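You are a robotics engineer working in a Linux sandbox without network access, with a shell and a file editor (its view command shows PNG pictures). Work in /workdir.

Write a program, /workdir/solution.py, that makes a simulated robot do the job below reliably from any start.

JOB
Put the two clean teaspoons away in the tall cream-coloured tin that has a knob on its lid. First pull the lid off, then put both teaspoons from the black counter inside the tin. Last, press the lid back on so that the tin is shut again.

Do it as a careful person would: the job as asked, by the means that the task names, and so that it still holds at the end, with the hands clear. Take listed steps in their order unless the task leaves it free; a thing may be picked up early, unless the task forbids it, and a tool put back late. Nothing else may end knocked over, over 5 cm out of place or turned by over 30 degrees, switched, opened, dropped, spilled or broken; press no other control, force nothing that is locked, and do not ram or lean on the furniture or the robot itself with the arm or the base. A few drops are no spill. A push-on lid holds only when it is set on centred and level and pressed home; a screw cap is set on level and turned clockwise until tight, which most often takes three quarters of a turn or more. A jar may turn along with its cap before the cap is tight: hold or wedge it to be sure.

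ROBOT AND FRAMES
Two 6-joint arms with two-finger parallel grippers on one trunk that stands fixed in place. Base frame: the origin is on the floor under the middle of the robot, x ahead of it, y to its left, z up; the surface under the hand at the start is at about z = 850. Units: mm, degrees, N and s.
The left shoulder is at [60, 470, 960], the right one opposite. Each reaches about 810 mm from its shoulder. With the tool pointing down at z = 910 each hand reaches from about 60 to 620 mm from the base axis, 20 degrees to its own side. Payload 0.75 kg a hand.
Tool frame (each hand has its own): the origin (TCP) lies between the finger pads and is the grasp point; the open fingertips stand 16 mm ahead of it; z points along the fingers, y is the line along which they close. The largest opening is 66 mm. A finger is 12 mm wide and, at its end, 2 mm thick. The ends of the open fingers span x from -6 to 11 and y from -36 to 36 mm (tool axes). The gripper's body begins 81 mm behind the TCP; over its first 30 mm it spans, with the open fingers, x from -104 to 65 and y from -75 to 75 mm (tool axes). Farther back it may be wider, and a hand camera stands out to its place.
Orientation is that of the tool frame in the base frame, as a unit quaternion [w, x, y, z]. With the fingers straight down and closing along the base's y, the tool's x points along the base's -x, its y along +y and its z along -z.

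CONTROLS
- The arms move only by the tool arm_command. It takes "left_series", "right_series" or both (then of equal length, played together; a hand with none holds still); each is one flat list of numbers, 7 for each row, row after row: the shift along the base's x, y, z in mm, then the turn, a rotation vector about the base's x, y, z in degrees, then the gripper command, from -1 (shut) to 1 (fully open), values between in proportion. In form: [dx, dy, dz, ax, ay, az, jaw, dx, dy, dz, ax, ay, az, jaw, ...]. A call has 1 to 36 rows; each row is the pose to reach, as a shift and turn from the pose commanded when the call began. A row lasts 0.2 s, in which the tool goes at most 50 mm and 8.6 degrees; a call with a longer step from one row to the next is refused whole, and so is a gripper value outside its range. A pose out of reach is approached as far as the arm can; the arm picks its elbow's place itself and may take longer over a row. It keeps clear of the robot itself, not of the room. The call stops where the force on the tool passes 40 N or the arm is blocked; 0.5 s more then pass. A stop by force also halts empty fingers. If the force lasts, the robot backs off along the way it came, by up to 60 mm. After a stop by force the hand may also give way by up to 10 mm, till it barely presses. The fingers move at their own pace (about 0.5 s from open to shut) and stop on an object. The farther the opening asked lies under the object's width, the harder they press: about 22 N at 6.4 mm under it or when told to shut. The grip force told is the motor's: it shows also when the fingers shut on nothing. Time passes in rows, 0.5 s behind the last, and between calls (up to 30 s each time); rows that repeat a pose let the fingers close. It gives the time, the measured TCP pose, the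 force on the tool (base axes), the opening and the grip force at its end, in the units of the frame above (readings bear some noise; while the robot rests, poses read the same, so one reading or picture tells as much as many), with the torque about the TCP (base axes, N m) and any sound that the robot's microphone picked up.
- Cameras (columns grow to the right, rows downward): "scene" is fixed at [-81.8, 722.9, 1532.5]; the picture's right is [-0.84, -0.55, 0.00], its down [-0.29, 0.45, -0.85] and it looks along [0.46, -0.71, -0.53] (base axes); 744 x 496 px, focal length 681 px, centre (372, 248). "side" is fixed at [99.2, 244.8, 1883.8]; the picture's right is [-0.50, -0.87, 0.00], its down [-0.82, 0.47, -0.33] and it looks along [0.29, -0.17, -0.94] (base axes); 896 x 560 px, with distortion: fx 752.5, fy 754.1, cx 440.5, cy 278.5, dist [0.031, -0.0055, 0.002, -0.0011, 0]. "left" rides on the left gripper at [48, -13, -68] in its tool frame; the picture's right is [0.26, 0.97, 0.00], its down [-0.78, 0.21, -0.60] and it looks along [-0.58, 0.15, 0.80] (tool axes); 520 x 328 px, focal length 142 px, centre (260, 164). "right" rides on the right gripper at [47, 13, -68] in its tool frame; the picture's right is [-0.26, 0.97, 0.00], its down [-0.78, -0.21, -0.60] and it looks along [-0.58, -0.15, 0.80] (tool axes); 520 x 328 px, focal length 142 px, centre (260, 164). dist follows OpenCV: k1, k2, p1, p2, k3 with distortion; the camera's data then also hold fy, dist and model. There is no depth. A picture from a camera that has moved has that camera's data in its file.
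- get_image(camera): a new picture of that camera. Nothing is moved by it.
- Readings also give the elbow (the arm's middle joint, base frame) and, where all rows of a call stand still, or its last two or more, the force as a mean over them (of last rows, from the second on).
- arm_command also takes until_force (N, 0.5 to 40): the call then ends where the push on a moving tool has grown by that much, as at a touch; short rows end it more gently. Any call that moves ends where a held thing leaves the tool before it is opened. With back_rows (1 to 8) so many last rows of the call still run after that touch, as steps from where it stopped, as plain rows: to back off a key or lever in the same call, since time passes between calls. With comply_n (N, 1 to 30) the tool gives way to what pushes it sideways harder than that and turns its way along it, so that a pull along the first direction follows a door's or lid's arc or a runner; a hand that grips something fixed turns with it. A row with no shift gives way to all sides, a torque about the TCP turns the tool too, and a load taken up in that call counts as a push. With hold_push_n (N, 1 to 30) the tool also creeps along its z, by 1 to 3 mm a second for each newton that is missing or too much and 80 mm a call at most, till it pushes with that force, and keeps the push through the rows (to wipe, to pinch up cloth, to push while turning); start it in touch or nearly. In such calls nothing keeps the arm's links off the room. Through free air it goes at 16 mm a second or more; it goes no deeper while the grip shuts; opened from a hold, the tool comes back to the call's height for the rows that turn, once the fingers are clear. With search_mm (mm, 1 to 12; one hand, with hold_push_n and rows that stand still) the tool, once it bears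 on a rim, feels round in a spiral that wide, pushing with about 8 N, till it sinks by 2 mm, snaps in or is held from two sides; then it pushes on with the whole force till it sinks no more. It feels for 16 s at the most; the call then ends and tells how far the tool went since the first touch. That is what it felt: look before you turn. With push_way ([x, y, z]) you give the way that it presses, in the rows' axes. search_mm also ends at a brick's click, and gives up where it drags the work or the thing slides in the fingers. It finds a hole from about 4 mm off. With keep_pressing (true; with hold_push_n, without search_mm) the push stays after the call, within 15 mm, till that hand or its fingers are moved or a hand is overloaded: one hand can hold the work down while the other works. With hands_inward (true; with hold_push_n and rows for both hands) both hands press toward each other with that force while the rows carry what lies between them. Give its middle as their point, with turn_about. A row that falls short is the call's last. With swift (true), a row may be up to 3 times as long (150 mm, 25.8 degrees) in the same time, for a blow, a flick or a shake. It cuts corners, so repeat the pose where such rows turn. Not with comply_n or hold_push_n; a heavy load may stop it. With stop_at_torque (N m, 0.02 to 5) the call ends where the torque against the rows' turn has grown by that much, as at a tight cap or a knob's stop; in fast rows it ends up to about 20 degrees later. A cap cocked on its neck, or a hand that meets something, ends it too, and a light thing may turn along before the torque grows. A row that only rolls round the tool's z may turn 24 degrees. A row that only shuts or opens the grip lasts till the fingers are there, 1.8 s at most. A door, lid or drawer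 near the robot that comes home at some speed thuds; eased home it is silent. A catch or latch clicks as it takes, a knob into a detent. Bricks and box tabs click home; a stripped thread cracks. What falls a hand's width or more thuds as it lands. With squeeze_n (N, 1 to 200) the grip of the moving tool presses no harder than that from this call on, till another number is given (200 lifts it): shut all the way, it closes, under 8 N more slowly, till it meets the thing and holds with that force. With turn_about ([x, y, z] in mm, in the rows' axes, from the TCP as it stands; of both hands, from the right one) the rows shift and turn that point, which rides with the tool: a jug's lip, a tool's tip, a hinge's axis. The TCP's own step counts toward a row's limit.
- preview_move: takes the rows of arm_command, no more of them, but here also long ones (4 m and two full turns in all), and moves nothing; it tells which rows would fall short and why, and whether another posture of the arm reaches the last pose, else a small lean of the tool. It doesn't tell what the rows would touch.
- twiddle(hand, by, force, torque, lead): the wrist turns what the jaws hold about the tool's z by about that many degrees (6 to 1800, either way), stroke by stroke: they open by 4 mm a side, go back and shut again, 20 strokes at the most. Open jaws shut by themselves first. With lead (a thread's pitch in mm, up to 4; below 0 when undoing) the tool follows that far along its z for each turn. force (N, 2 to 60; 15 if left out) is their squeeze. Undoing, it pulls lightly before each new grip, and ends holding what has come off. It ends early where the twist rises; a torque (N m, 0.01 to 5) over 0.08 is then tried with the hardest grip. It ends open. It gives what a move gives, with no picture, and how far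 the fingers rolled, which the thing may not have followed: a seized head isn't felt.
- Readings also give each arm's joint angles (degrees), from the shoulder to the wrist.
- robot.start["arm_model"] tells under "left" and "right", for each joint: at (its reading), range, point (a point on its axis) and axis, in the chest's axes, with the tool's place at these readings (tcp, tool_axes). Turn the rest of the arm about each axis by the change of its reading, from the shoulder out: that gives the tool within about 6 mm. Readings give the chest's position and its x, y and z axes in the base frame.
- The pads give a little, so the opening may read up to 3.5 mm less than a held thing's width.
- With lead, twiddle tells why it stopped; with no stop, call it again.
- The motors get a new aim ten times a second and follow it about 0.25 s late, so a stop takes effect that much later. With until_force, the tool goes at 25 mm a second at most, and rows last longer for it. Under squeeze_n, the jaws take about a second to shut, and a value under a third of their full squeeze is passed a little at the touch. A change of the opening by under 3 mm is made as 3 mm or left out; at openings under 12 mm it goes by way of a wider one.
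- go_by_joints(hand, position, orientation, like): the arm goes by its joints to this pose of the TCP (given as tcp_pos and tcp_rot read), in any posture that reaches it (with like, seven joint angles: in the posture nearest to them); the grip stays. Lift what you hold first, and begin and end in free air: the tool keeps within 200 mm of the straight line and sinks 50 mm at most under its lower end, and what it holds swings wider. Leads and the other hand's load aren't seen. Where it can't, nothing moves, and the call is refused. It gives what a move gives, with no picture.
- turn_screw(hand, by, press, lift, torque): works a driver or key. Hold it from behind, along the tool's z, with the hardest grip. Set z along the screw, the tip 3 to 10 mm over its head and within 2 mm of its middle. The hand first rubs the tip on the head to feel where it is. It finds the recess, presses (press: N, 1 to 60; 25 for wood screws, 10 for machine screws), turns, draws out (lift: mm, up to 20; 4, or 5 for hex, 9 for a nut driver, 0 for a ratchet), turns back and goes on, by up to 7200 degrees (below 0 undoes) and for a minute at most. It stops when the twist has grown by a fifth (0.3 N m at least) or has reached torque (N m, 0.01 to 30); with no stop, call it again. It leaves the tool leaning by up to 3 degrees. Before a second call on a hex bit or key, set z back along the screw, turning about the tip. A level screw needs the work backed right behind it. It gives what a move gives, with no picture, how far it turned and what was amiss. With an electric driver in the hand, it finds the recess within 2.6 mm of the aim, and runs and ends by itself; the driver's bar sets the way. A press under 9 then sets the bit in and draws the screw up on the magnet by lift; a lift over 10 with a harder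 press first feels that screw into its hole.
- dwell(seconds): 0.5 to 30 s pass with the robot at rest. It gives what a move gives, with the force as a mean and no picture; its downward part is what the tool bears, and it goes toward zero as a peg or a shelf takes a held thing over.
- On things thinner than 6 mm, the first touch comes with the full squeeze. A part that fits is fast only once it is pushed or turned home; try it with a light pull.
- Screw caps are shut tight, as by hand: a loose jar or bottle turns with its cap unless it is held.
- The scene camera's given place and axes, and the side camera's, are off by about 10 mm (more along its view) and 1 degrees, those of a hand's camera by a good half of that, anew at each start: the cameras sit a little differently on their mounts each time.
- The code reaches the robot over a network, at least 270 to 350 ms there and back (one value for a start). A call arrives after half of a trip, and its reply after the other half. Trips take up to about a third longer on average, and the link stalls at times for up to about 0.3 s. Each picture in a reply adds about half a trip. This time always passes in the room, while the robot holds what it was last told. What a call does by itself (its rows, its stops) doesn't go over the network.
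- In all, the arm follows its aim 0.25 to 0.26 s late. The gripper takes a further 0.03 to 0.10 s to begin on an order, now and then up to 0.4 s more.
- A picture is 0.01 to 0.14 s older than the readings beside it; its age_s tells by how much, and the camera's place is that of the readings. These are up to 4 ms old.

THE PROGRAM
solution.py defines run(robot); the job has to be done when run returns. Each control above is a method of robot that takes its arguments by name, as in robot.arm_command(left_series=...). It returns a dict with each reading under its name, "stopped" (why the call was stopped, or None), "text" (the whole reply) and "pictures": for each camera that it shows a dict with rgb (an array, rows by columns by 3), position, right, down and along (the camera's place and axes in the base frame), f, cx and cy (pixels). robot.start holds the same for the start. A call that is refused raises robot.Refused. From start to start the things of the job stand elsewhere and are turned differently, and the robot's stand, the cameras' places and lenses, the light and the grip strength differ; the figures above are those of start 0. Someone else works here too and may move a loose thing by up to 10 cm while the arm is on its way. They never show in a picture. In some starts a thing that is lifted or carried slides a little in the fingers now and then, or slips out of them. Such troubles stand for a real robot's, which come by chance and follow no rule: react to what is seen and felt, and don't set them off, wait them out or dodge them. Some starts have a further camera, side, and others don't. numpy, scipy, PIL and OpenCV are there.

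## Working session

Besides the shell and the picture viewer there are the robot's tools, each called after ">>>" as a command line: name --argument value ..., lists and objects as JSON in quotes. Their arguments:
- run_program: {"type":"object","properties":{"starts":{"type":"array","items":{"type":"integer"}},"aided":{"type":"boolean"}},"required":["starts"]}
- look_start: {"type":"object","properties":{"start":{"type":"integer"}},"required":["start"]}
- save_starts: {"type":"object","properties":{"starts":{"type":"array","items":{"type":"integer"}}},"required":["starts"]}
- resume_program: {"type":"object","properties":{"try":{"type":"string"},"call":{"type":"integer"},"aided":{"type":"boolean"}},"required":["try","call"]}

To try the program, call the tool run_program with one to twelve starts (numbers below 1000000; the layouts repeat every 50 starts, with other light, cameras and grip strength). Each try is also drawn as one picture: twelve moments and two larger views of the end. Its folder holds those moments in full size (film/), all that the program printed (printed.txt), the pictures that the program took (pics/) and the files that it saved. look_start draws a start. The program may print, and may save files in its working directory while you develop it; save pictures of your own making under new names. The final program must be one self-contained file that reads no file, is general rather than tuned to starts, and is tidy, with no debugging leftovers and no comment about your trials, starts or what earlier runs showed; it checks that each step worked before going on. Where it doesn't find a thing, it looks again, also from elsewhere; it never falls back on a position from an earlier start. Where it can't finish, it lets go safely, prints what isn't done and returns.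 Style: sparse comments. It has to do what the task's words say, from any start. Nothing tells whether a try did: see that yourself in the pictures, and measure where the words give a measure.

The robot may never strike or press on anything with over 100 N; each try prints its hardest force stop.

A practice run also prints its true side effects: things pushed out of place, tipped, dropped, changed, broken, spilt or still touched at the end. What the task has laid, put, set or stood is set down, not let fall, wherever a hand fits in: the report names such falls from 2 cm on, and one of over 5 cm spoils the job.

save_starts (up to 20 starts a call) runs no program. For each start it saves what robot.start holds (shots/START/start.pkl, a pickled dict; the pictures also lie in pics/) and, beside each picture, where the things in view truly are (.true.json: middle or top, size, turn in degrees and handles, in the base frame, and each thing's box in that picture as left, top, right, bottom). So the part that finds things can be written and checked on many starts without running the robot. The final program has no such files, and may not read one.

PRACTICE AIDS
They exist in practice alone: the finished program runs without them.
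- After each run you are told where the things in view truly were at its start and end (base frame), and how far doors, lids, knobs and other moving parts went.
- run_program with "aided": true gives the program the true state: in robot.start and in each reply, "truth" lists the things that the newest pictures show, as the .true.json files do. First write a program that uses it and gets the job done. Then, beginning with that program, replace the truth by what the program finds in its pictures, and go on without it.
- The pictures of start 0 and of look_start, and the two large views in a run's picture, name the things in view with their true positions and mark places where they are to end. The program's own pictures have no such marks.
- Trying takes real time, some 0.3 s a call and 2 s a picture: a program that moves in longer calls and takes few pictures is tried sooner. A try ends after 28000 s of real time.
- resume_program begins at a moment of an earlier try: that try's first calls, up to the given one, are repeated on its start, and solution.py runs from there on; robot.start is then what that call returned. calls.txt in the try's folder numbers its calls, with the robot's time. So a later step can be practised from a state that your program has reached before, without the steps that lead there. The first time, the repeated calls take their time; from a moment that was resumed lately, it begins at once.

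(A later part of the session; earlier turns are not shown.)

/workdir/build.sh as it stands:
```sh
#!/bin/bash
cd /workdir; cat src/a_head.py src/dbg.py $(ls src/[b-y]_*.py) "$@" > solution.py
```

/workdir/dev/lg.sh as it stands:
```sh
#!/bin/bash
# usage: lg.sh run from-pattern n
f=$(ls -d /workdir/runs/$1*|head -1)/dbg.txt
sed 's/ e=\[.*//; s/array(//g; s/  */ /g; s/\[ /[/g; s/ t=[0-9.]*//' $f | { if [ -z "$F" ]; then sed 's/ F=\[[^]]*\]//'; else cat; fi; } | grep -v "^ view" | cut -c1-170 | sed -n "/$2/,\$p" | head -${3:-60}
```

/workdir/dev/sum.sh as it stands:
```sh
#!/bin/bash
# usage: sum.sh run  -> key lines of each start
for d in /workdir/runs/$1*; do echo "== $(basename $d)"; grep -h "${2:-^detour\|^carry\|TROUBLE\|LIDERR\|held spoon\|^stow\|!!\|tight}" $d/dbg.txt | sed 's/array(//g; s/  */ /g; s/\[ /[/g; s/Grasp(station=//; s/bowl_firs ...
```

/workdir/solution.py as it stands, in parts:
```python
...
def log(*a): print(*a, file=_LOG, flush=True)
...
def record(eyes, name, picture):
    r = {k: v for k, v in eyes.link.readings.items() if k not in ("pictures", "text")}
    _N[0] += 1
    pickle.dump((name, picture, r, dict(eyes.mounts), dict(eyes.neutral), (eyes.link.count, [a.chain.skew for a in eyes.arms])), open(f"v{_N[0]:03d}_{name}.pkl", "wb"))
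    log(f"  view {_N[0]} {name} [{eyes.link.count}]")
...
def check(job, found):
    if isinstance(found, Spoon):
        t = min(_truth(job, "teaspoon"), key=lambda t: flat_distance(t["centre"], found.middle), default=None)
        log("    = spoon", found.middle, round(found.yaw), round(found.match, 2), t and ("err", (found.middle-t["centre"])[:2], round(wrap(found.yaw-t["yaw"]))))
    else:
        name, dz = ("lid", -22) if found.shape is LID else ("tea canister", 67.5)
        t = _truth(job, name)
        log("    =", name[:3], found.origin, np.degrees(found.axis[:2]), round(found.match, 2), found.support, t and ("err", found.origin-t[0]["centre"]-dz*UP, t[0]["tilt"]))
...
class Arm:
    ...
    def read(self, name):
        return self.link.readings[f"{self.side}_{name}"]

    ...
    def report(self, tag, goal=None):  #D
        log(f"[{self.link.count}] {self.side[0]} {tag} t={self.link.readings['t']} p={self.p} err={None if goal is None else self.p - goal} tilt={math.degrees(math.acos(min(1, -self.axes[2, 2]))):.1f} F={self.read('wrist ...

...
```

```bash
cd /workdir && cat > final.py <<'EOF'
import glob, re, sys, ast
parts=[]
for f in sorted(glob.glob('/workdir/src/[a-y]_*.py')):
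    lines=[]
    for l in open(f).read().split('\n'):
        if l.rstrip().endswith('#D'): continue
        lines.append(re.sub(r'^(\s*)#F ',r'\1',l))
    parts.append('\n'.join(lines).strip('\n'))
text='\n\n\n'.join(parts)+'\n'
text=re.sub(r'\n{4,}','\n\n\n',text)
ast.parse(text)
for word in ('log(','check(','truth','record(','open(','pickle','report('):
    for i,l in enumerate(text.split('\n')):
        if re.search(r'(?<![\w.])'+re.escape(word) if word in('log(','open(') else re.escape(word),l): print('LEFT',i+1,l)
open(sys.argv[1] if sys.argv[1:] else '/workdir/solution.py','w').write(text)
print(text.count('\n'),'lines; longest',max(map(len,text.split('\n'))))
EOF
python3 final.py tmp/final_check.py; python3 -c "import pyflakes" ; python3 - <<'EOF'
import ast,builtins
t=ast.parse(open('/workdir/tmp/final_check.py').read())
defs={n.name for n in ast.walk(t) if isinstance(n,(ast.FunctionDef,ast.ClassDef))}|{n.id for n in ast.walk(t) if isinstance(n,ast.Name) and isinstance(n.ctx,ast.Store)}|{a.arg for n in ast.walk(t) if isinstance(n,ast.arguments) for a in n.args+n.kwonlyargs+[x for x in (n.vararg,n.kwarg) if x]}|{(a.asname or a.name) for n in ast.walk(t) if isinstance(n,(ast.Import,ast.ImportFrom)) for a in n.names}|{n.name for n in ast.walk(t) if isinstance(n,ast.ExceptHandler)}
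used={n.id for n in ast.walk(t) if isinstance(n,ast.Name) and isinstance(n.ctx,ast.Load)}
attrs={n.attr for n in ast.walk(t) if isinstance(n,ast.Attribute) and isinstance(n.ctx,ast.Load)}
print('undefined',used-defs-set(dir(builtins)))
print('unused',{d for d in defs if d not in used and d not in attrs})
print('unused attrs',{n.attr for n in ast.walk(t) if isinstance(n,ast.Attribute) and isinstance(n.ctx,ast.Store)}-attrs)
EOF
./build.sh
```

```text
1671 lines; longest 129
undefined set()
unused {None, 'run', '__init__', '_'}
unused attrs set()Traceback (most recent call last):
  File "<string>", line 1, in <module>
    import pyflakes
ModuleNotFoundError: No module named 'pyflakes'
```

>>> run_program --starts '[129,140,144,147,103,106,107,108,111,114]' --aided true

```text
start 129: the program ran to its end; ended at 646 s after 323 calls; force stops 0; side effects: none; picture: runs/031_start129/film.png
truly, at the start (base frame, mm): tea canister middle [620.0, -77.0, 917.0], turned 80.0 degrees; teaspoon middle [410.0, 150.0, 857.0], turned -90.0 degrees; teaspoon middle [430.0, -240.0, 857.0], turned -90.0 degrees; can of tomatoes middle [330.0, -50.0, 905.0], turned -90.0 degrees; ramekin middle [350.0, -410.0, 873.0], turned -90.0 degrees; lid middle [620.0, -77.0, 993.0], turned 80.0 degrees; garlic bulb middle [569.0, 469.0, 877.0], turned -90.0 degrees; garlic skin middle [558.0, 466.0, 866.0], turned -90.0 degrees; garlic skin middle [563.0, 455.0, 866.0], turned -90.0 degrees; garlic skin middle [579.0, 457.0, 866.0], turned -90.0 degrees; garlic skin middle [579.0, 474.0, 866.0], turned -90.0 degrees
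truly, at the end (base frame, mm): tea canister middle [623.0, -76.0, 917.0], turned 74.0 degrees; teaspoon middle [624.0, -73.0, 905.0], turned -41.0 degrees; teaspoon middle [634.0, -76.0, 913.0], turned -150.0 degrees; ramekin middle [350.0, -410.0, 873.0], turned -90.0 degrees; garlic bulb middle [569.0, 469.0, 877.0], turned -90.0 degrees; kitchen scale middle [390.0, -630.0, 859.0], turned -90.0 degrees; mortar middle [598.0, -462.0, 895.0], turned -90.0 degrees; garlic skin middle [558.0, 466.0, 866.0], turned -90.0 degrees; garlic skin middle [563.0, 455.0, 866.0], turned -90.0 degrees; garlic skin middle [579.0, 457.0, 866.0], turned -90.0 degrees; garlic skin middle [579.0, 474.0, 866.0], turned -90.0 degrees; kitchen scale tare button middle [304.0, -685.0, 869.0], slid to -0.0 (shut 0.0, open 2.0); pestle middle [620.0, -670.0, 869.0], turned -65.0 degrees
truly, parts that move: kitchen scale tare button slides from 0 (shut) to 2 (open) mm: -0 at the start, -0 to -0 on the way, -0 at the end; dial turns from 0 (shut) to 355 (open) degrees: 0 at the start, 0 to 0 on the way, 0 at the end
  trouble: stow_spoon 95 something slipped out of the left hand
  trouble: stow_spoon 169 a teaspoon is not where it was
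  trouble: close_tin 251 something slipped out of the right hand

start 140: the program ran to its end; ended at 418 s after 220 calls; force stops 0; side effects: none; picture: runs/031_start140/film.png
truly, at the start (base frame, mm): tea canister middle [622.0, 68.0, 917.0], turned 159.0 degrees; teaspoon middle [410.0, 250.0, 857.0], turned -90.0 degrees; teaspoon middle [430.0, -140.0, 857.0], turned -90.0 degrees; can of tomatoes middle [330.0, 50.0, 905.0], turned -90.0 degrees; lid middle [622.0, 68.0, 993.0], turned 159.0 degrees; ramekin middle [350.0, -310.0, 873.0], turned -90.0 degrees
truly, at the end (base frame, mm): tea canister middle [621.0, 69.0, 917.0], turned 160.0 degrees; teaspoon middle [630.0, 61.0, 916.0], turned 138.0 degrees; teaspoon middle [613.0, 62.0, 909.0], turned 132.0 degrees; kitchen scale middle [390.0, -530.0, 859.0], turned -90.0 degrees; ramekin middle [350.0, -310.0, 873.0], turned -90.0 degrees; garlic bulb middle [569.0, 569.0, 877.0], turned -90.0 degrees; garlic skin middle [558.0, 566.0, 866.0], turned -90.0 degrees; garlic skin middle [563.0, 555.0, 866.0], turned -90.0 degrees; mortar middle [598.0, -362.0, 895.0], turned -90.0 degrees; garlic skin middle [579.0, 557.0, 866.0], turned -90.0 degrees; garlic skin middle [579.0, 574.0, 866.0], turned -90.0 degrees; pestle middle [620.0, -570.0, 869.0], turned -65.0 degrees
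truly, parts that move: kitchen scale tare button slides from 0 (shut) to 2 (open) mm: -0 at the start, -0 to -0 on the way, -0 at the end
  trouble: close_tin 174 the lid has slid too far in the fingers

start 144: the program ran to its end; ended at 465 s after 246 calls; force stops 2, the hardest at 40 N; side effects: none; picture: runs/031_start144/film.png
truly, at the start (base frame, mm): tea canister middle [627.0, -76.0, 917.0], turned 63.0 degrees; teaspoon middle [460.0, 150.0, 857.0], turned -90.0 degrees; teaspoon middle [480.0, -240.0, 857.0], turned -90.0 degrees; can of tomatoes middle [380.0, -50.0, 905.0], turned -90.0 degrees; lid middle [627.0, -76.0, 993.0], turned 63.0 degrees; ramekin middle [400.0, -410.0, 873.0], turned -90.0 degrees; garlic bulb middle [619.0, 469.0, 877.0], turned -90.0 degrees; garlic skin middle [608.0, 467.0, 866.0], turned -90.0 degrees; garlic skin middle [613.0, 456.0, 866.0], turned -90.0 degrees
truly, at the end (base frame, mm): tea canister middle [626.0, -76.0, 917.0], turned 63.0 degrees; teaspoon middle [618.0, -65.0, 914.0], turned -39.0 degrees; teaspoon middle [636.0, -79.0, 912.0], turned -145.0 degrees; ramekin middle [400.0, -410.0, 873.0], turned -90.0 degrees; kitchen scale middle [440.0, -630.0, 859.0], turned -90.0 degrees; garlic bulb middle [619.0, 469.0, 877.0], turned -90.0 degrees; kitchen scale tare button middle [354.0, -685.0, 869.0], slid to -0.0 (shut 0.0, open 2.0); garlic skin middle [613.0, 456.0, 866.0], turned -90.0 degrees; mortar middle [648.0, -462.0, 895.0], turned -90.0 degrees; garlic skin middle [628.0, 457.0, 866.0], turned -90.0 degrees
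truly, parts that move: kitchen scale tare button slides from 0 (shut) to 2 (open) mm: -0 at the start, -0 to -0 on the way, -0 at the end
  trouble: stow_spoon 94 something slipped out of the left hand
  trouble: close_tin 203 the tin is not where it was
  trouble: close_tin 216 the tin is not where it was
  trouble: close_tin 229 the tin is not where it was
  trouble: close_tin 242 the tin is not where it was
Stopped: the tin is not where it was.
Not done: the tin is not shut.

start 147: the program ran to its end; ended at 353 s after 186 calls; force stops 0; side effects: none; picture: runs/031_start147/film.png
truly, at the start (base frame, mm): tea canister middle [569.0, 126.0, 917.0], turned 3.0 degrees; teaspoon middle [410.0, 250.0, 857.0], turned -90.0 degrees; teaspoon middle [430.0, -140.0, 857.0], turned -90.0 degrees; can of tomatoes middle [330.0, 50.0, 905.0], turned -90.0 degrees; kitchen scale tare button middle [304.0, -585.0, 869.0], slid to -0.0 (shut 0.0, open 2.0); kitchen scale middle [390.0, -530.0, 859.0], turned -90.0 degrees; lid middle [569.0, 126.0, 993.0], turned 3.0 degrees; ramekin middle [350.0, -310.0, 873.0], turned -90.0 degrees; mortar middle [598.0, -362.0, 895.0], turned -90.0 degrees; pestle middle [620.0, -570.0, 869.0], turned -65.0 degrees
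truly, at the end (base frame, mm): tea canister middle [568.0, 128.0, 917.0], turned 5.0 degrees; teaspoon middle [577.0, 119.0, 916.0], turned 139.0 degrees; teaspoon middle [560.0, 139.0, 910.0], turned 42.0 degrees; kitchen scale middle [390.0, -530.0, 859.0], turned -90.0 degrees; kitchen scale tare button middle [304.0, -585.0, 869.0], slid to -0.0 (shut 0.0, open 2.0); ramekin middle [350.0, -310.0, 873.0], turned -90.0 degrees; garlic bulb middle [569.0, 569.0, 877.0], turned -90.0 degrees; garlic skin middle [558.0, 567.0, 866.0], turned -90.0 degrees; garlic skin middle [563.0, 556.0, 866.0], turned -90.0 degrees; mortar middle [598.0, -362.0, 895.0], turned -90.0 degrees; garlic skin middle [578.0, 557.0, 866.0], turned -90.0 degrees; pestle middle [620.0, -570.0, 869.0], turned -65.0 degrees; lid middle [568.0, 128.0, 993.0], turned 2.0 degrees
truly, parts that move: kitchen scale tare button slides from 0 (shut) to 2 (open) mm: -0 at the start, -0 to -0 on the way, -0 at the end; left crockery cupboard door turns from 0 (shut) to 108 (open) degrees: 0 at the start, 0 to 0 on the way, 0 at the end; right crockery cupboard door turns from 0 (shut) to 108 (open) degrees: 0 at the start, 0 to 0 on the way, 0 at the end

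start 103: the program ran to its end; ended at 401 s after 196 calls; force stops 0; side effects: none; picture: runs/031_start103/film.png
truly, at the start (base frame, mm): tea canister middle [527.0, 36.0, 917.0], turned -129.0 degrees; teaspoon middle [460.0, 200.0, 857.0], turned -90.0 degrees; teaspoon middle [480.0, -190.0, 857.0], turned -90.0 degrees; can of tomatoes middle [380.0, 0.0, 905.0], turned -90.0 degrees; lid middle [527.0, 36.0, 993.0], turned -129.0 degrees; ramekin middle [400.0, -360.0, 873.0], turned -90.0 degrees
truly, at the end (base frame, mm): tea canister middle [500.0, -60.0, 917.0], turned -125.0 degrees; teaspoon middle [504.0, -68.0, 913.0], turned 114.0 degrees; teaspoon middle [498.0, -59.0, 905.0], turned 25.0 degrees; ramekin middle [400.0, -360.0, 873.0], turned -90.0 degrees; kitchen scale middle [440.0, -580.0, 859.0], turned -90.0 degrees; kitchen scale tare button middle [354.0, -635.0, 869.0], slid to -0.0 (shut 0.0, open 2.0); garlic bulb middle [619.0, 519.0, 877.0], turned -90.0 degrees; garlic skin middle [608.0, 516.0, 866.0], turned -90.0 degrees; mortar middle [648.0, -412.0, 895.0], turned -90.0 degrees; garlic skin middle [613.0, 505.0, 866.0], turned -90.0 degrees; garlic skin middle [629.0, 507.0, 866.0], turned -90.0 degrees; garlic skin middle [629.0, 524.0, 866.0], turned -90.0 degrees; pestle middle [670.0, -620.0, 869.0], turned -65.0 degrees
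truly, parts that move: kitchen scale tare button slides from 0 (shut) to 2 (open) mm: -0 at the start, -0 to -0 on the way, -0 at the end

start 106: the program ran to its end; ended at 344 s after 190 calls; force stops 0; side effects: none; picture: runs/031_start106/film.png
truly, at the start (base frame, mm): tea canister middle [556.0, -28.0, 917.0], turned -7.0 degrees; teaspoon middle [410.0, 150.0, 857.0], turned -90.0 degrees; teaspoon middle [430.0, -240.0, 857.0], turned -90.0 degrees; can of tomatoes middle [330.0, -50.0, 905.0], turned -90.0 degrees; lid middle [556.0, -28.0, 993.0], turned -7.0 degrees; ramekin middle [350.0, -410.0, 873.0], turned -90.0 degrees; garlic bulb middle [569.0, 469.0, 877.0], turned -90.0 degrees; garlic skin middle [558.0, 467.0, 866.0], turned -90.0 degrees; garlic skin middle [563.0, 456.0, 866.0], turned -90.0 degrees; garlic skin middle [578.0, 457.0, 866.0], turned -90.0 degrees; garlic skin middle [579.0, 474.0, 866.0], turned -90.0 degrees
truly, at the end (base frame, mm): tea canister middle [556.0, -29.0, 917.0], turned -8.0 degrees; teaspoon middle [569.0, -28.0, 913.0], turned 131.0 degrees; teaspoon middle [565.0, -22.0, 915.0], turned -134.0 degrees; ramekin middle [350.0, -410.0, 873.0], turned -90.0 degrees; garlic bulb middle [569.0, 469.0, 877.0], turned -90.0 degrees; kitchen scale middle [390.0, -630.0, 859.0], turned -90.0 degrees; garlic skin middle [558.0, 467.0, 866.0], turned -90.0 degrees; mortar middle [598.0, -462.0, 895.0], turned -90.0 degrees; garlic skin middle [563.0, 456.0, 866.0], turned -90.0 degrees; garlic skin middle [578.0, 457.0, 866.0], turned -90.0 degrees; garlic skin middle [579.0, 474.0, 866.0], turned -90.0 degrees; kitchen scale tare button middle [304.0, -685.0, 869.0], slid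 to -0.0 (shut 0.0, open 2.0); pestle middle [620.0, -670.0, 869.0], turned -65.0 degrees
truly, parts that move: kitchen scale tare button slides from 0 (shut) to 2 (open) mm: -0 at the start, -0 to -0 on the way, -0 at the end

start 107: the program ran to its end; ended at 340 s after 189 calls; force stops 0; side effects: none; picture: runs/031_start107/film.png
truly, at the start (base frame, mm): tea canister middle [552.0, 19.0, 917.0], turned -84.0 degrees; teaspoon middle [410.0, 250.0, 857.0], turned -90.0 degrees; teaspoon middle [430.0, -140.0, 857.0], turned -90.0 degrees; can of tomatoes middle [330.0, 50.0, 905.0], turned -90.0 degrees; lid middle [552.0, 19.0, 993.0], turned -84.0 degrees; ramekin middle [350.0, -310.0, 873.0], turned -90.0 degrees
truly, at the end (base frame, mm): tea canister middle [553.0, 20.0, 917.0], turned -81.0 degrees; teaspoon middle [570.0, 11.0, 919.0], turned 132.0 degrees; teaspoon middle [559.0, 16.0, 909.0], turned -133.0 degrees; kitchen scale middle [390.0, -530.0, 859.0], turned -90.0 degrees; kitchen scale tare button middle [304.0, -585.0, 869.0], slid to -0.0 (shut 0.0, open 2.0); ramekin middle [350.0, -310.0, 873.0], turned -90.0 degrees; garlic bulb middle [569.0, 569.0, 877.0], turned -90.0 degrees; mortar middle [598.0, -362.0, 895.0], turned -90.0 degrees; garlic skin middle [558.0, 567.0, 866.0], turned -90.0 degrees; garlic skin middle [563.0, 556.0, 866.0], turned -90.0 degrees; garlic skin middle [578.0, 557.0, 866.0], turned -90.0 degrees; garlic skin middle [579.0, 574.0, 866.0], turned -90.0 degrees; pestle middle [620.0, -570.0, 869.0], turned -65.0 degrees
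truly, parts that move: kitchen scale tare button slides from 0 (shut) to 2 (open) mm: -0 at the start, -0 to -0 on the way, -0 at the end

start 108: the program ran to its end; ended at 490 s after 269 calls; force stops 0; side effects: none; picture: runs/031_start108/film.png
truly, at the start (base frame, mm): tea canister middle [571.0, 22.0, 917.0], turned 158.0 degrees; teaspoon middle [410.0, 150.0, 857.0], turned -90.0 degrees; teaspoon middle [430.0, -240.0, 857.0], turned -90.0 degrees; can of tomatoes middle [330.0, -50.0, 905.0], turned -90.0 degrees; lid middle [571.0, 22.0, 993.0], turned 158.0 degrees; ramekin middle [350.0, -410.0, 873.0], turned -90.0 degrees
truly, at the end (base frame, mm): tea canister middle [569.0, 21.0, 917.0], turned 157.0 degrees; teaspoon middle [584.0, 20.0, 916.0], turned 147.0 degrees; teaspoon middle [571.0, 19.0, 907.0], turned -145.0 degrees; ramekin middle [350.0, -410.0, 873.0], turned -90.0 degrees; garlic bulb middle [569.0, 469.0, 877.0], turned -90.0 degrees; mortar middle [598.0, -462.0, 895.0], turned -90.0 degrees; kitchen scale middle [390.0, -630.0, 859.0], turned -90.0 degrees; garlic skin middle [558.0, 467.0, 866.0], turned -90.0 degrees; garlic skin middle [563.0, 456.0, 866.0], turned -90.0 degrees; garlic skin middle [578.0, 457.0, 866.0], turned -90.0 degrees; kitchen scale tare button middle [304.0, -685.0, 869.0], slid to -0.0 (shut 0.0, open 2.0); pestle middle [620.0, -670.0, 869.0], turned -65.0 degrees
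truly, parts that move: kitchen scale tare button slides from 0 (shut) to 2 (open) mm: -0 at the start, -0 to -0 on the way, -0 at the end
  trouble: close_tin 191 the lid did not stay on

start 111: the program ran to its end; ended at 343 s after 184 calls; force stops 0; side effects: none; picture: runs/031_start111/film.png
truly, at the start (base frame, mm): tea canister middle [585.0, -50.0, 917.0], turned -168.0 degrees; teaspoon middle [410.0, 150.0, 857.0], turned -90.0 degrees; teaspoon middle [430.0, -240.0, 857.0], turned -90.0 degrees; can of tomatoes middle [330.0, -50.0, 905.0], turned -90.0 degrees; ramekin middle [350.0, -410.0, 873.0], turned -90.0 degrees; lid middle [585.0, -50.0, 993.0], turned -168.0 degrees; garlic skin middle [558.0, 467.0, 866.0], turned -90.0 degrees; garlic skin middle [563.0, 456.0, 866.0], turned -90.0 degrees; garlic skin middle [578.0, 457.0, 866.0], turned -90.0 degrees
truly, at the end (base frame, mm): tea canister middle [587.0, -52.0, 917.0], turned -169.0 degrees; teaspoon middle [589.0, -43.0, 909.0], turned -57.0 degrees; teaspoon middle [596.0, -45.0, 915.0], turned -144.0 degrees; ramekin middle [350.0, -410.0, 873.0], turned -90.0 degrees; garlic skin middle [558.0, 467.0, 866.0], turned -90.0 degrees; kitchen scale middle [390.0, -630.0, 859.0], turned -90.0 degrees; mortar middle [598.0, -462.0, 895.0], turned -90.0 degrees; garlic skin middle [563.0, 456.0, 866.0], turned -90.0 degrees; pestle middle [620.0, -670.0, 869.0], turned -65.0 degrees
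truly, parts that move: left crockery cupboard door turns from 0 (shut) to 108 (open) degrees: 0 at the start, 0 to 0 on the way, 0 at the end; right crockery cupboard door turns from 0 (shut) to 108 (open) degrees: 0 at the start, 0 to 0 on the way, 0 at the end

start 114: the program ran to its end; ended at 363 s after 188 calls; force stops 0; side effects: none; picture: runs/031_start114/film.png
truly, at the start (base frame, mm): tea canister middle [495.0, -83.0, 917.0], turned -89.0 degrees; teaspoon middle [410.0, 150.0, 857.0], turned -90.0 degrees; teaspoon middle [430.0, -240.0, 857.0], turned -90.0 degrees; lid middle [495.0, -83.0, 993.0], turned -89.0 degrees; can of tomatoes middle [330.0, -50.0, 905.0], turned -90.0 degrees; ramekin middle [350.0, -410.0, 873.0], turned -90.0 degrees; garlic skin middle [558.0, 467.0, 866.0], turned -90.0 degrees
truly, at the end (base frame, mm): tea canister middle [496.0, -83.0, 917.0], turned -91.0 degrees; teaspoon middle [505.0, -88.0, 913.0], turned 107.0 degrees; teaspoon middle [497.0, -84.0, 906.0], turned -140.0 degrees; ramekin middle [350.0, -410.0, 873.0], turned -90.0 degrees; mortar middle [598.0, -462.0, 895.0], turned -90.0 degrees; kitchen scale middle [390.0, -630.0, 859.0], turned -90.0 degrees; pestle middle [620.0, -670.0, 869.0], turned -65.0 degrees; lid middle [496.0, -83.0, 993.0], turned -89.0 degrees
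truly, parts that move: kitchen scale tare button slides from 0 (shut) to 2 (open) mm: -0 at the start, -0 to -0 on the way, -0 at the end
```

```bash
cd /workdir; dev/sum.sh 031 'LIDERR\|!!.*[^p ] *$\|tight\|^detour' | grep -v "^==" | sort | uniq -c | sort -k2 | head -50; echo; dev/lg.sh 031_start144 '^carry right .6[0-9]*\.[0-9]' 9; echo; dev/lg.sh 031_start108 'LIDERR' 24
```

```text
      1  !!  stopped in row 3 (left hand): the force on the tool passed its limit at 40 N 
      1  !!  stopped in row 4 (left hand): the force on the tool passed its limit at 40 N 
      2  !!  stopped in row 4 (left hand): the held thing left the tool; the commanded pose is now the measured one
      1  !!  stopped in row 6 (right hand): the held thing left the tool; the commanded pose is now the measured one
     12  !! pop 
     11  !! snap 
      2  !! thud 
      1  = LIDERR  -0.0 1.5 -0.2 tilt 13
      1  = LIDERR  -2.3 4.7 -3.7 tilt 11
      1  = LIDERR  0.0 1.1 -0.4 tilt 12
      1  = LIDERR  0.8 1.7 0.5 tilt 11
      1  = LIDERR  1.1 0.2 -0.1 tilt 12
      1  = LIDERR  1.5 6.0 -0.6 tilt 14
      1  = LIDERR  2.2 -0.7 0.6 tilt 12
      1  = LIDERR  2.2 0.1 -0.5 tilt 12
      1  = LIDERR  2.6 -1.5 2.5 tilt 14
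      1  = LIDERR  2.8 -2.6 -0.2 tilt 12
      1  tight route -0.3 [83.0, 68.0, 80.0, 99.0, 28.0, 99.0, 35.0, 60.0, 51.0]
      1  tight route -0.3 [99.0, 92.0, 74.0, 99.0, 40.0, 90.0, 70.0, 99.0, 28.0]
      1  tight route -0.5 [99.0, 32.0, 64.0, 99.0, 21.0, 31.0, 18.0, 83.0, 44.0]
      1  tight route -1.4 [90.0, 68.0, 81.0, 99.0, 26.0, 99.0, 27.0, 65.0, 50.0]
      1  tight route -1.5 [99.0, 99.0, 76.0, 99.0, 22.0, 99.0, 26.0, 63.0, 45.0]
      1  tight route -1.5 [99.0, 99.0, 78.0, 99.0, 25.0, 99.0, 29.0, 66.0, 49.0]
      1  tight route -2.3 [99.0, 80.0, 85.0, 99.0, 19.0, 58.0, 41.0, 59.0, 37.0]
      1  tight route -2.7 [94.0, 75.0, 50.0, 99.0, 25.0, 68.0, 32.0, 58.0, 48.0]
      1  tight route -4.3 [99.0, 99.0, 72.0, 99.0, 32.0, 99.0, 22.0, 59.0, 55.0]
      1  tight route -4.6 [99.0, 99.0, 80.0, 99.0, 22.0, 99.0, 28.0, 59.0, 46.0]
      1  tight route -6.1 [99.0, 43.0, 51.0, 99.0, 18.0, 47.0, 18.0, 79.0, 42.0]

carry right [678.4 -248.4 850. ] 54 -15 20.440068408407647
[199] l travel p=[506.4 59.8 1102.3] err=[0.6 0.3 -1.3] tilt=43.8 w=65.9
 = tea [627. -72.3 983.4] [0.9 -0.3] 0.93 120 ('err', [1. , 3.7, -1.1]), 0)
[202] r travel p=[602.6 -89.1 1052.1] err=[-0.4 1.4 -1.1] tilt=53.9 w=65.7
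 = tea [626.1 -74.4 985. ] [0. 0.] 0.0 36 ('err', [0.1, 1.6, 0.5]), 0)
TROUBLE close_tin the tin is not where it was
[204] l grip p=[506.7 57.6 1103.4] err=None tilt=44.0 w=65.9
[205] l travel p=[389.4 470.5 1151. ] err=[-0.6 0.5 1.2] tilt=19.9 w=65.9
[206] r grip p=[603.2 -88. 1053.5] err=None tilt=54.3 w=65.7

 = LIDERR near,side,up 2.8 -2.6 -0.2 tilt 12
[182] l move p=[556.3 36.5 1029.2] err=[0.4 -0.1 0.1] tilt=60.2 w=17.7
[183] l move p=[568.9 24.9 1029. ] err=[0.2 -0.5 -0.1] tilt=60.0 w=17.7
[184] l move p=[578.2 17. 1018. ] err=[0.4 -0.4 -0.2] tilt=48.4 w=17.7
[185] l move p=[574.4 20.1 1015.9] err=[1.1 -1.3 -1.3] tilt=47.9 w=17.7
[186] l move p=[574.4 20.2 1013.2] err=[1.1 -1.2 2. ] tilt=48.2 w=17.7
[187] l move p=[573.7 20.8 1013. ] err=[0.4 -0.6 5.8] tilt=48.6 w=17.7
 !! snap None
[188] l move p=[574.4 19.7 1011.5] err=[1.1 -1.7 8.3] tilt=49.4 w=17.7
 !! pop None
[189] l relax p=[574. 20.1 1011.6] err=None tilt=49.1 w=17.7
 !! snap None
[190] l grip p=[574.7 19.5 1012.8] err=None tilt=49.5 w=66.0
[191] l move p=[546.6 43.9 1066.8] err=[0.5 -0.7 1.6] tilt=49.8 w=66.0
TROUBLE close_tin the lid did not stay on
[192] l grip p=[546.3 44.1 1066.9] err=None tilt=49.8 w=66.0
[193] l travel p=[389.4 468.3 1153.5] err=[-0.6 -1.6 3.5] tilt=20.5 w=66.0
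[194] r grip p=[469.3 -88.4 1131.2] err=None tilt=36.2 w=66.0
[195] r travel p=[389.5 -470.9 1151.2] err=[-0.5 -0.8 1.2] tilt=20.2 w=66.0
[196] l travel p=[516.7 88.8 1071.6] err=[0.2 1.2 1.7] tilt=36.0 w=66.0
 = tea [570.3 25.1 984.2] [1.4 -1.3] 0.95 190 ('err', [0.3, 2.1, -0.3]), 0)
carry left [608. 184. 850.] 48 0 23.42023170365776
[198] r travel p=[470.8 -90. 1131.6] err=[-0. -0. 1.6] tilt=36.0 w=66.0
 = tea [564. 23.1 987.4] [-0.6 1.9] 0.99 156 ('err', [-6. , 0.1, 2.9]), 0)
```

```bash
cd /workdir && grep -B3 "TROUBLE close" runs/031_start144/dbg.txt | grep view; grep -B3 "TROUBLE close" runs/031_start108/dbg.txt | grep view;  grep -n "drift\|= tea" runs/031_start103/dbg.txt | head -8 | cut -c1-120; dev/lg.sh 031_start129 'TROUBLE close' 60 | grep -v "travel\|move\|grip" | head; grep -B8 "TROUBLE close" runs/031_start129/dbg.txt | cut -c1-110
```

```text
  view 64 right [203]
  view 69 right [216]
  view 74 right [229]
  view 79 right [242]
46:    = tea [525.4  34.8 986.8] [ 0.5 -1.3] 0.94 192 ('err', array([-1.6, -1.2,  2.3]), 0)
50:    = tea [522.1  36.2 986.3] [-1.5  1.2] 0.99 152 ('err', array([-4.9,  0.2,  1.8]), 0)
54:    = tea [525.7  34.1 987. ] [ 0.4 -1.4] 0.95 191 ('err', array([-1.3, -1.9,  2.5]), 0)
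71:    drift [0.6 2.6 0. ] 1.0 1.0 55
87:    = tea [498.8 -60.6 985.5] [-0.3 -1.1] 0.94 144 ('err', array([-2.2, -0.6,  1. ]), 0)
95:    = tea [499.8 -61.4 985.7] [ 0.  -1.1] 0.99 145 ('err', array([-1.2, -1.4,  1.2]), 0)
99:    = tea [497.3 -58.2 987.4] [-1.   2.2] 1.0 111 ('err', array([-3.7,  1.8,  2.9]), 0)
118:    drift [2.3 0.7 0. ] 1.0 1.0 56
TROUBLE close_tin something slipped out of the right hand
[255] r sync p=[633.9 -241.8 948.9] err=[-1.7 -3.1 -15.9] tilt=48.1 w=43.6
 = tea [616.7 -71.5 984.8] [-0.3 2.2] 1.0 146 ('err', [-3.3, 5.5, 0.3]), 0)
carry right [634. -256.2 850. ] 48 -15 9.620428908592942
 = tea [620.2 -72.3 979.7] [1.5 -0.4] 0.91 119 ('err', [0.2, 4.7, -4.8]), 0)
 = tea [615.9 -70.6 984.8] [-1.2 2.1] 0.99 85 ('err', [-4.1, 6.4, 0.3]), 0)
 = lid [639.3 -238.7 854.1] [-1.2 1.1] 0.92 184 ('err', [-1.7, 15.3, 4.1]), 0)
 = lid [640. -239.9 853.6] [-1.4 1.3] 0.88 195 ('err', [-1. , 14.1, 3.6]), 0)
 = lid [638.7 -240.4 854. ] [-0.3 1.2] 0.75 121 ('err', [-2.3, 12.6, 4. ]), 0)
 = lid [617.6 -70.6 1010.3] [0.1 1.5] 0.62 117 ('err', [-2.4, 7.4, 0.3]), 1)
[245] r move t=499.0 p=[ 635.7 -242.3  898.3] err=[1.1 2.6 2.1] tilt=48.5 F=[-14.2, -6.9, 3.5] w=65.7 e=[-0.07
[246] r move t=500.2 p=[ 635.  -245.8  894.2] err=[ 0.4 -0.9 -2. ] tilt=47.7 F=[3.1, 1.0, 5.4] w=65.7 e=[-0.13
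[247] r move t=501.7 p=[ 634.5 -245.6  894.8] err=[-0.1 -0.7 -1.4] tilt=47.8 F=[16.2, 9.4, -5.9] w=65.7 e=[-0.
[248] r move t=503.0 p=[ 636.6 -244.   899.6] err=[2.  0.9 3.4] tilt=48.6 F=[5.3, 1.8, -7.1] w=65.7 e=[-0.37, 
[249] r grip t=504.6 p=[ 636.  -243.4  900.1] err=None tilt=48.3 F=[-2.8, -3.3, -1.6] w=18.8 e=[-0.35, 2.24, 0
  view 84 right [250]
    = lid [ 633.7 -244.6  854.3] [-0.4  1.9] 0.72 122 ('err', array([-2.3, 12.4,  3.3]), 0)
  !! None stopped in row 6 (right hand): the held thing left the tool; the commanded pose is now the measured 
TROUBLE close_tin something slipped out of the right hand
```

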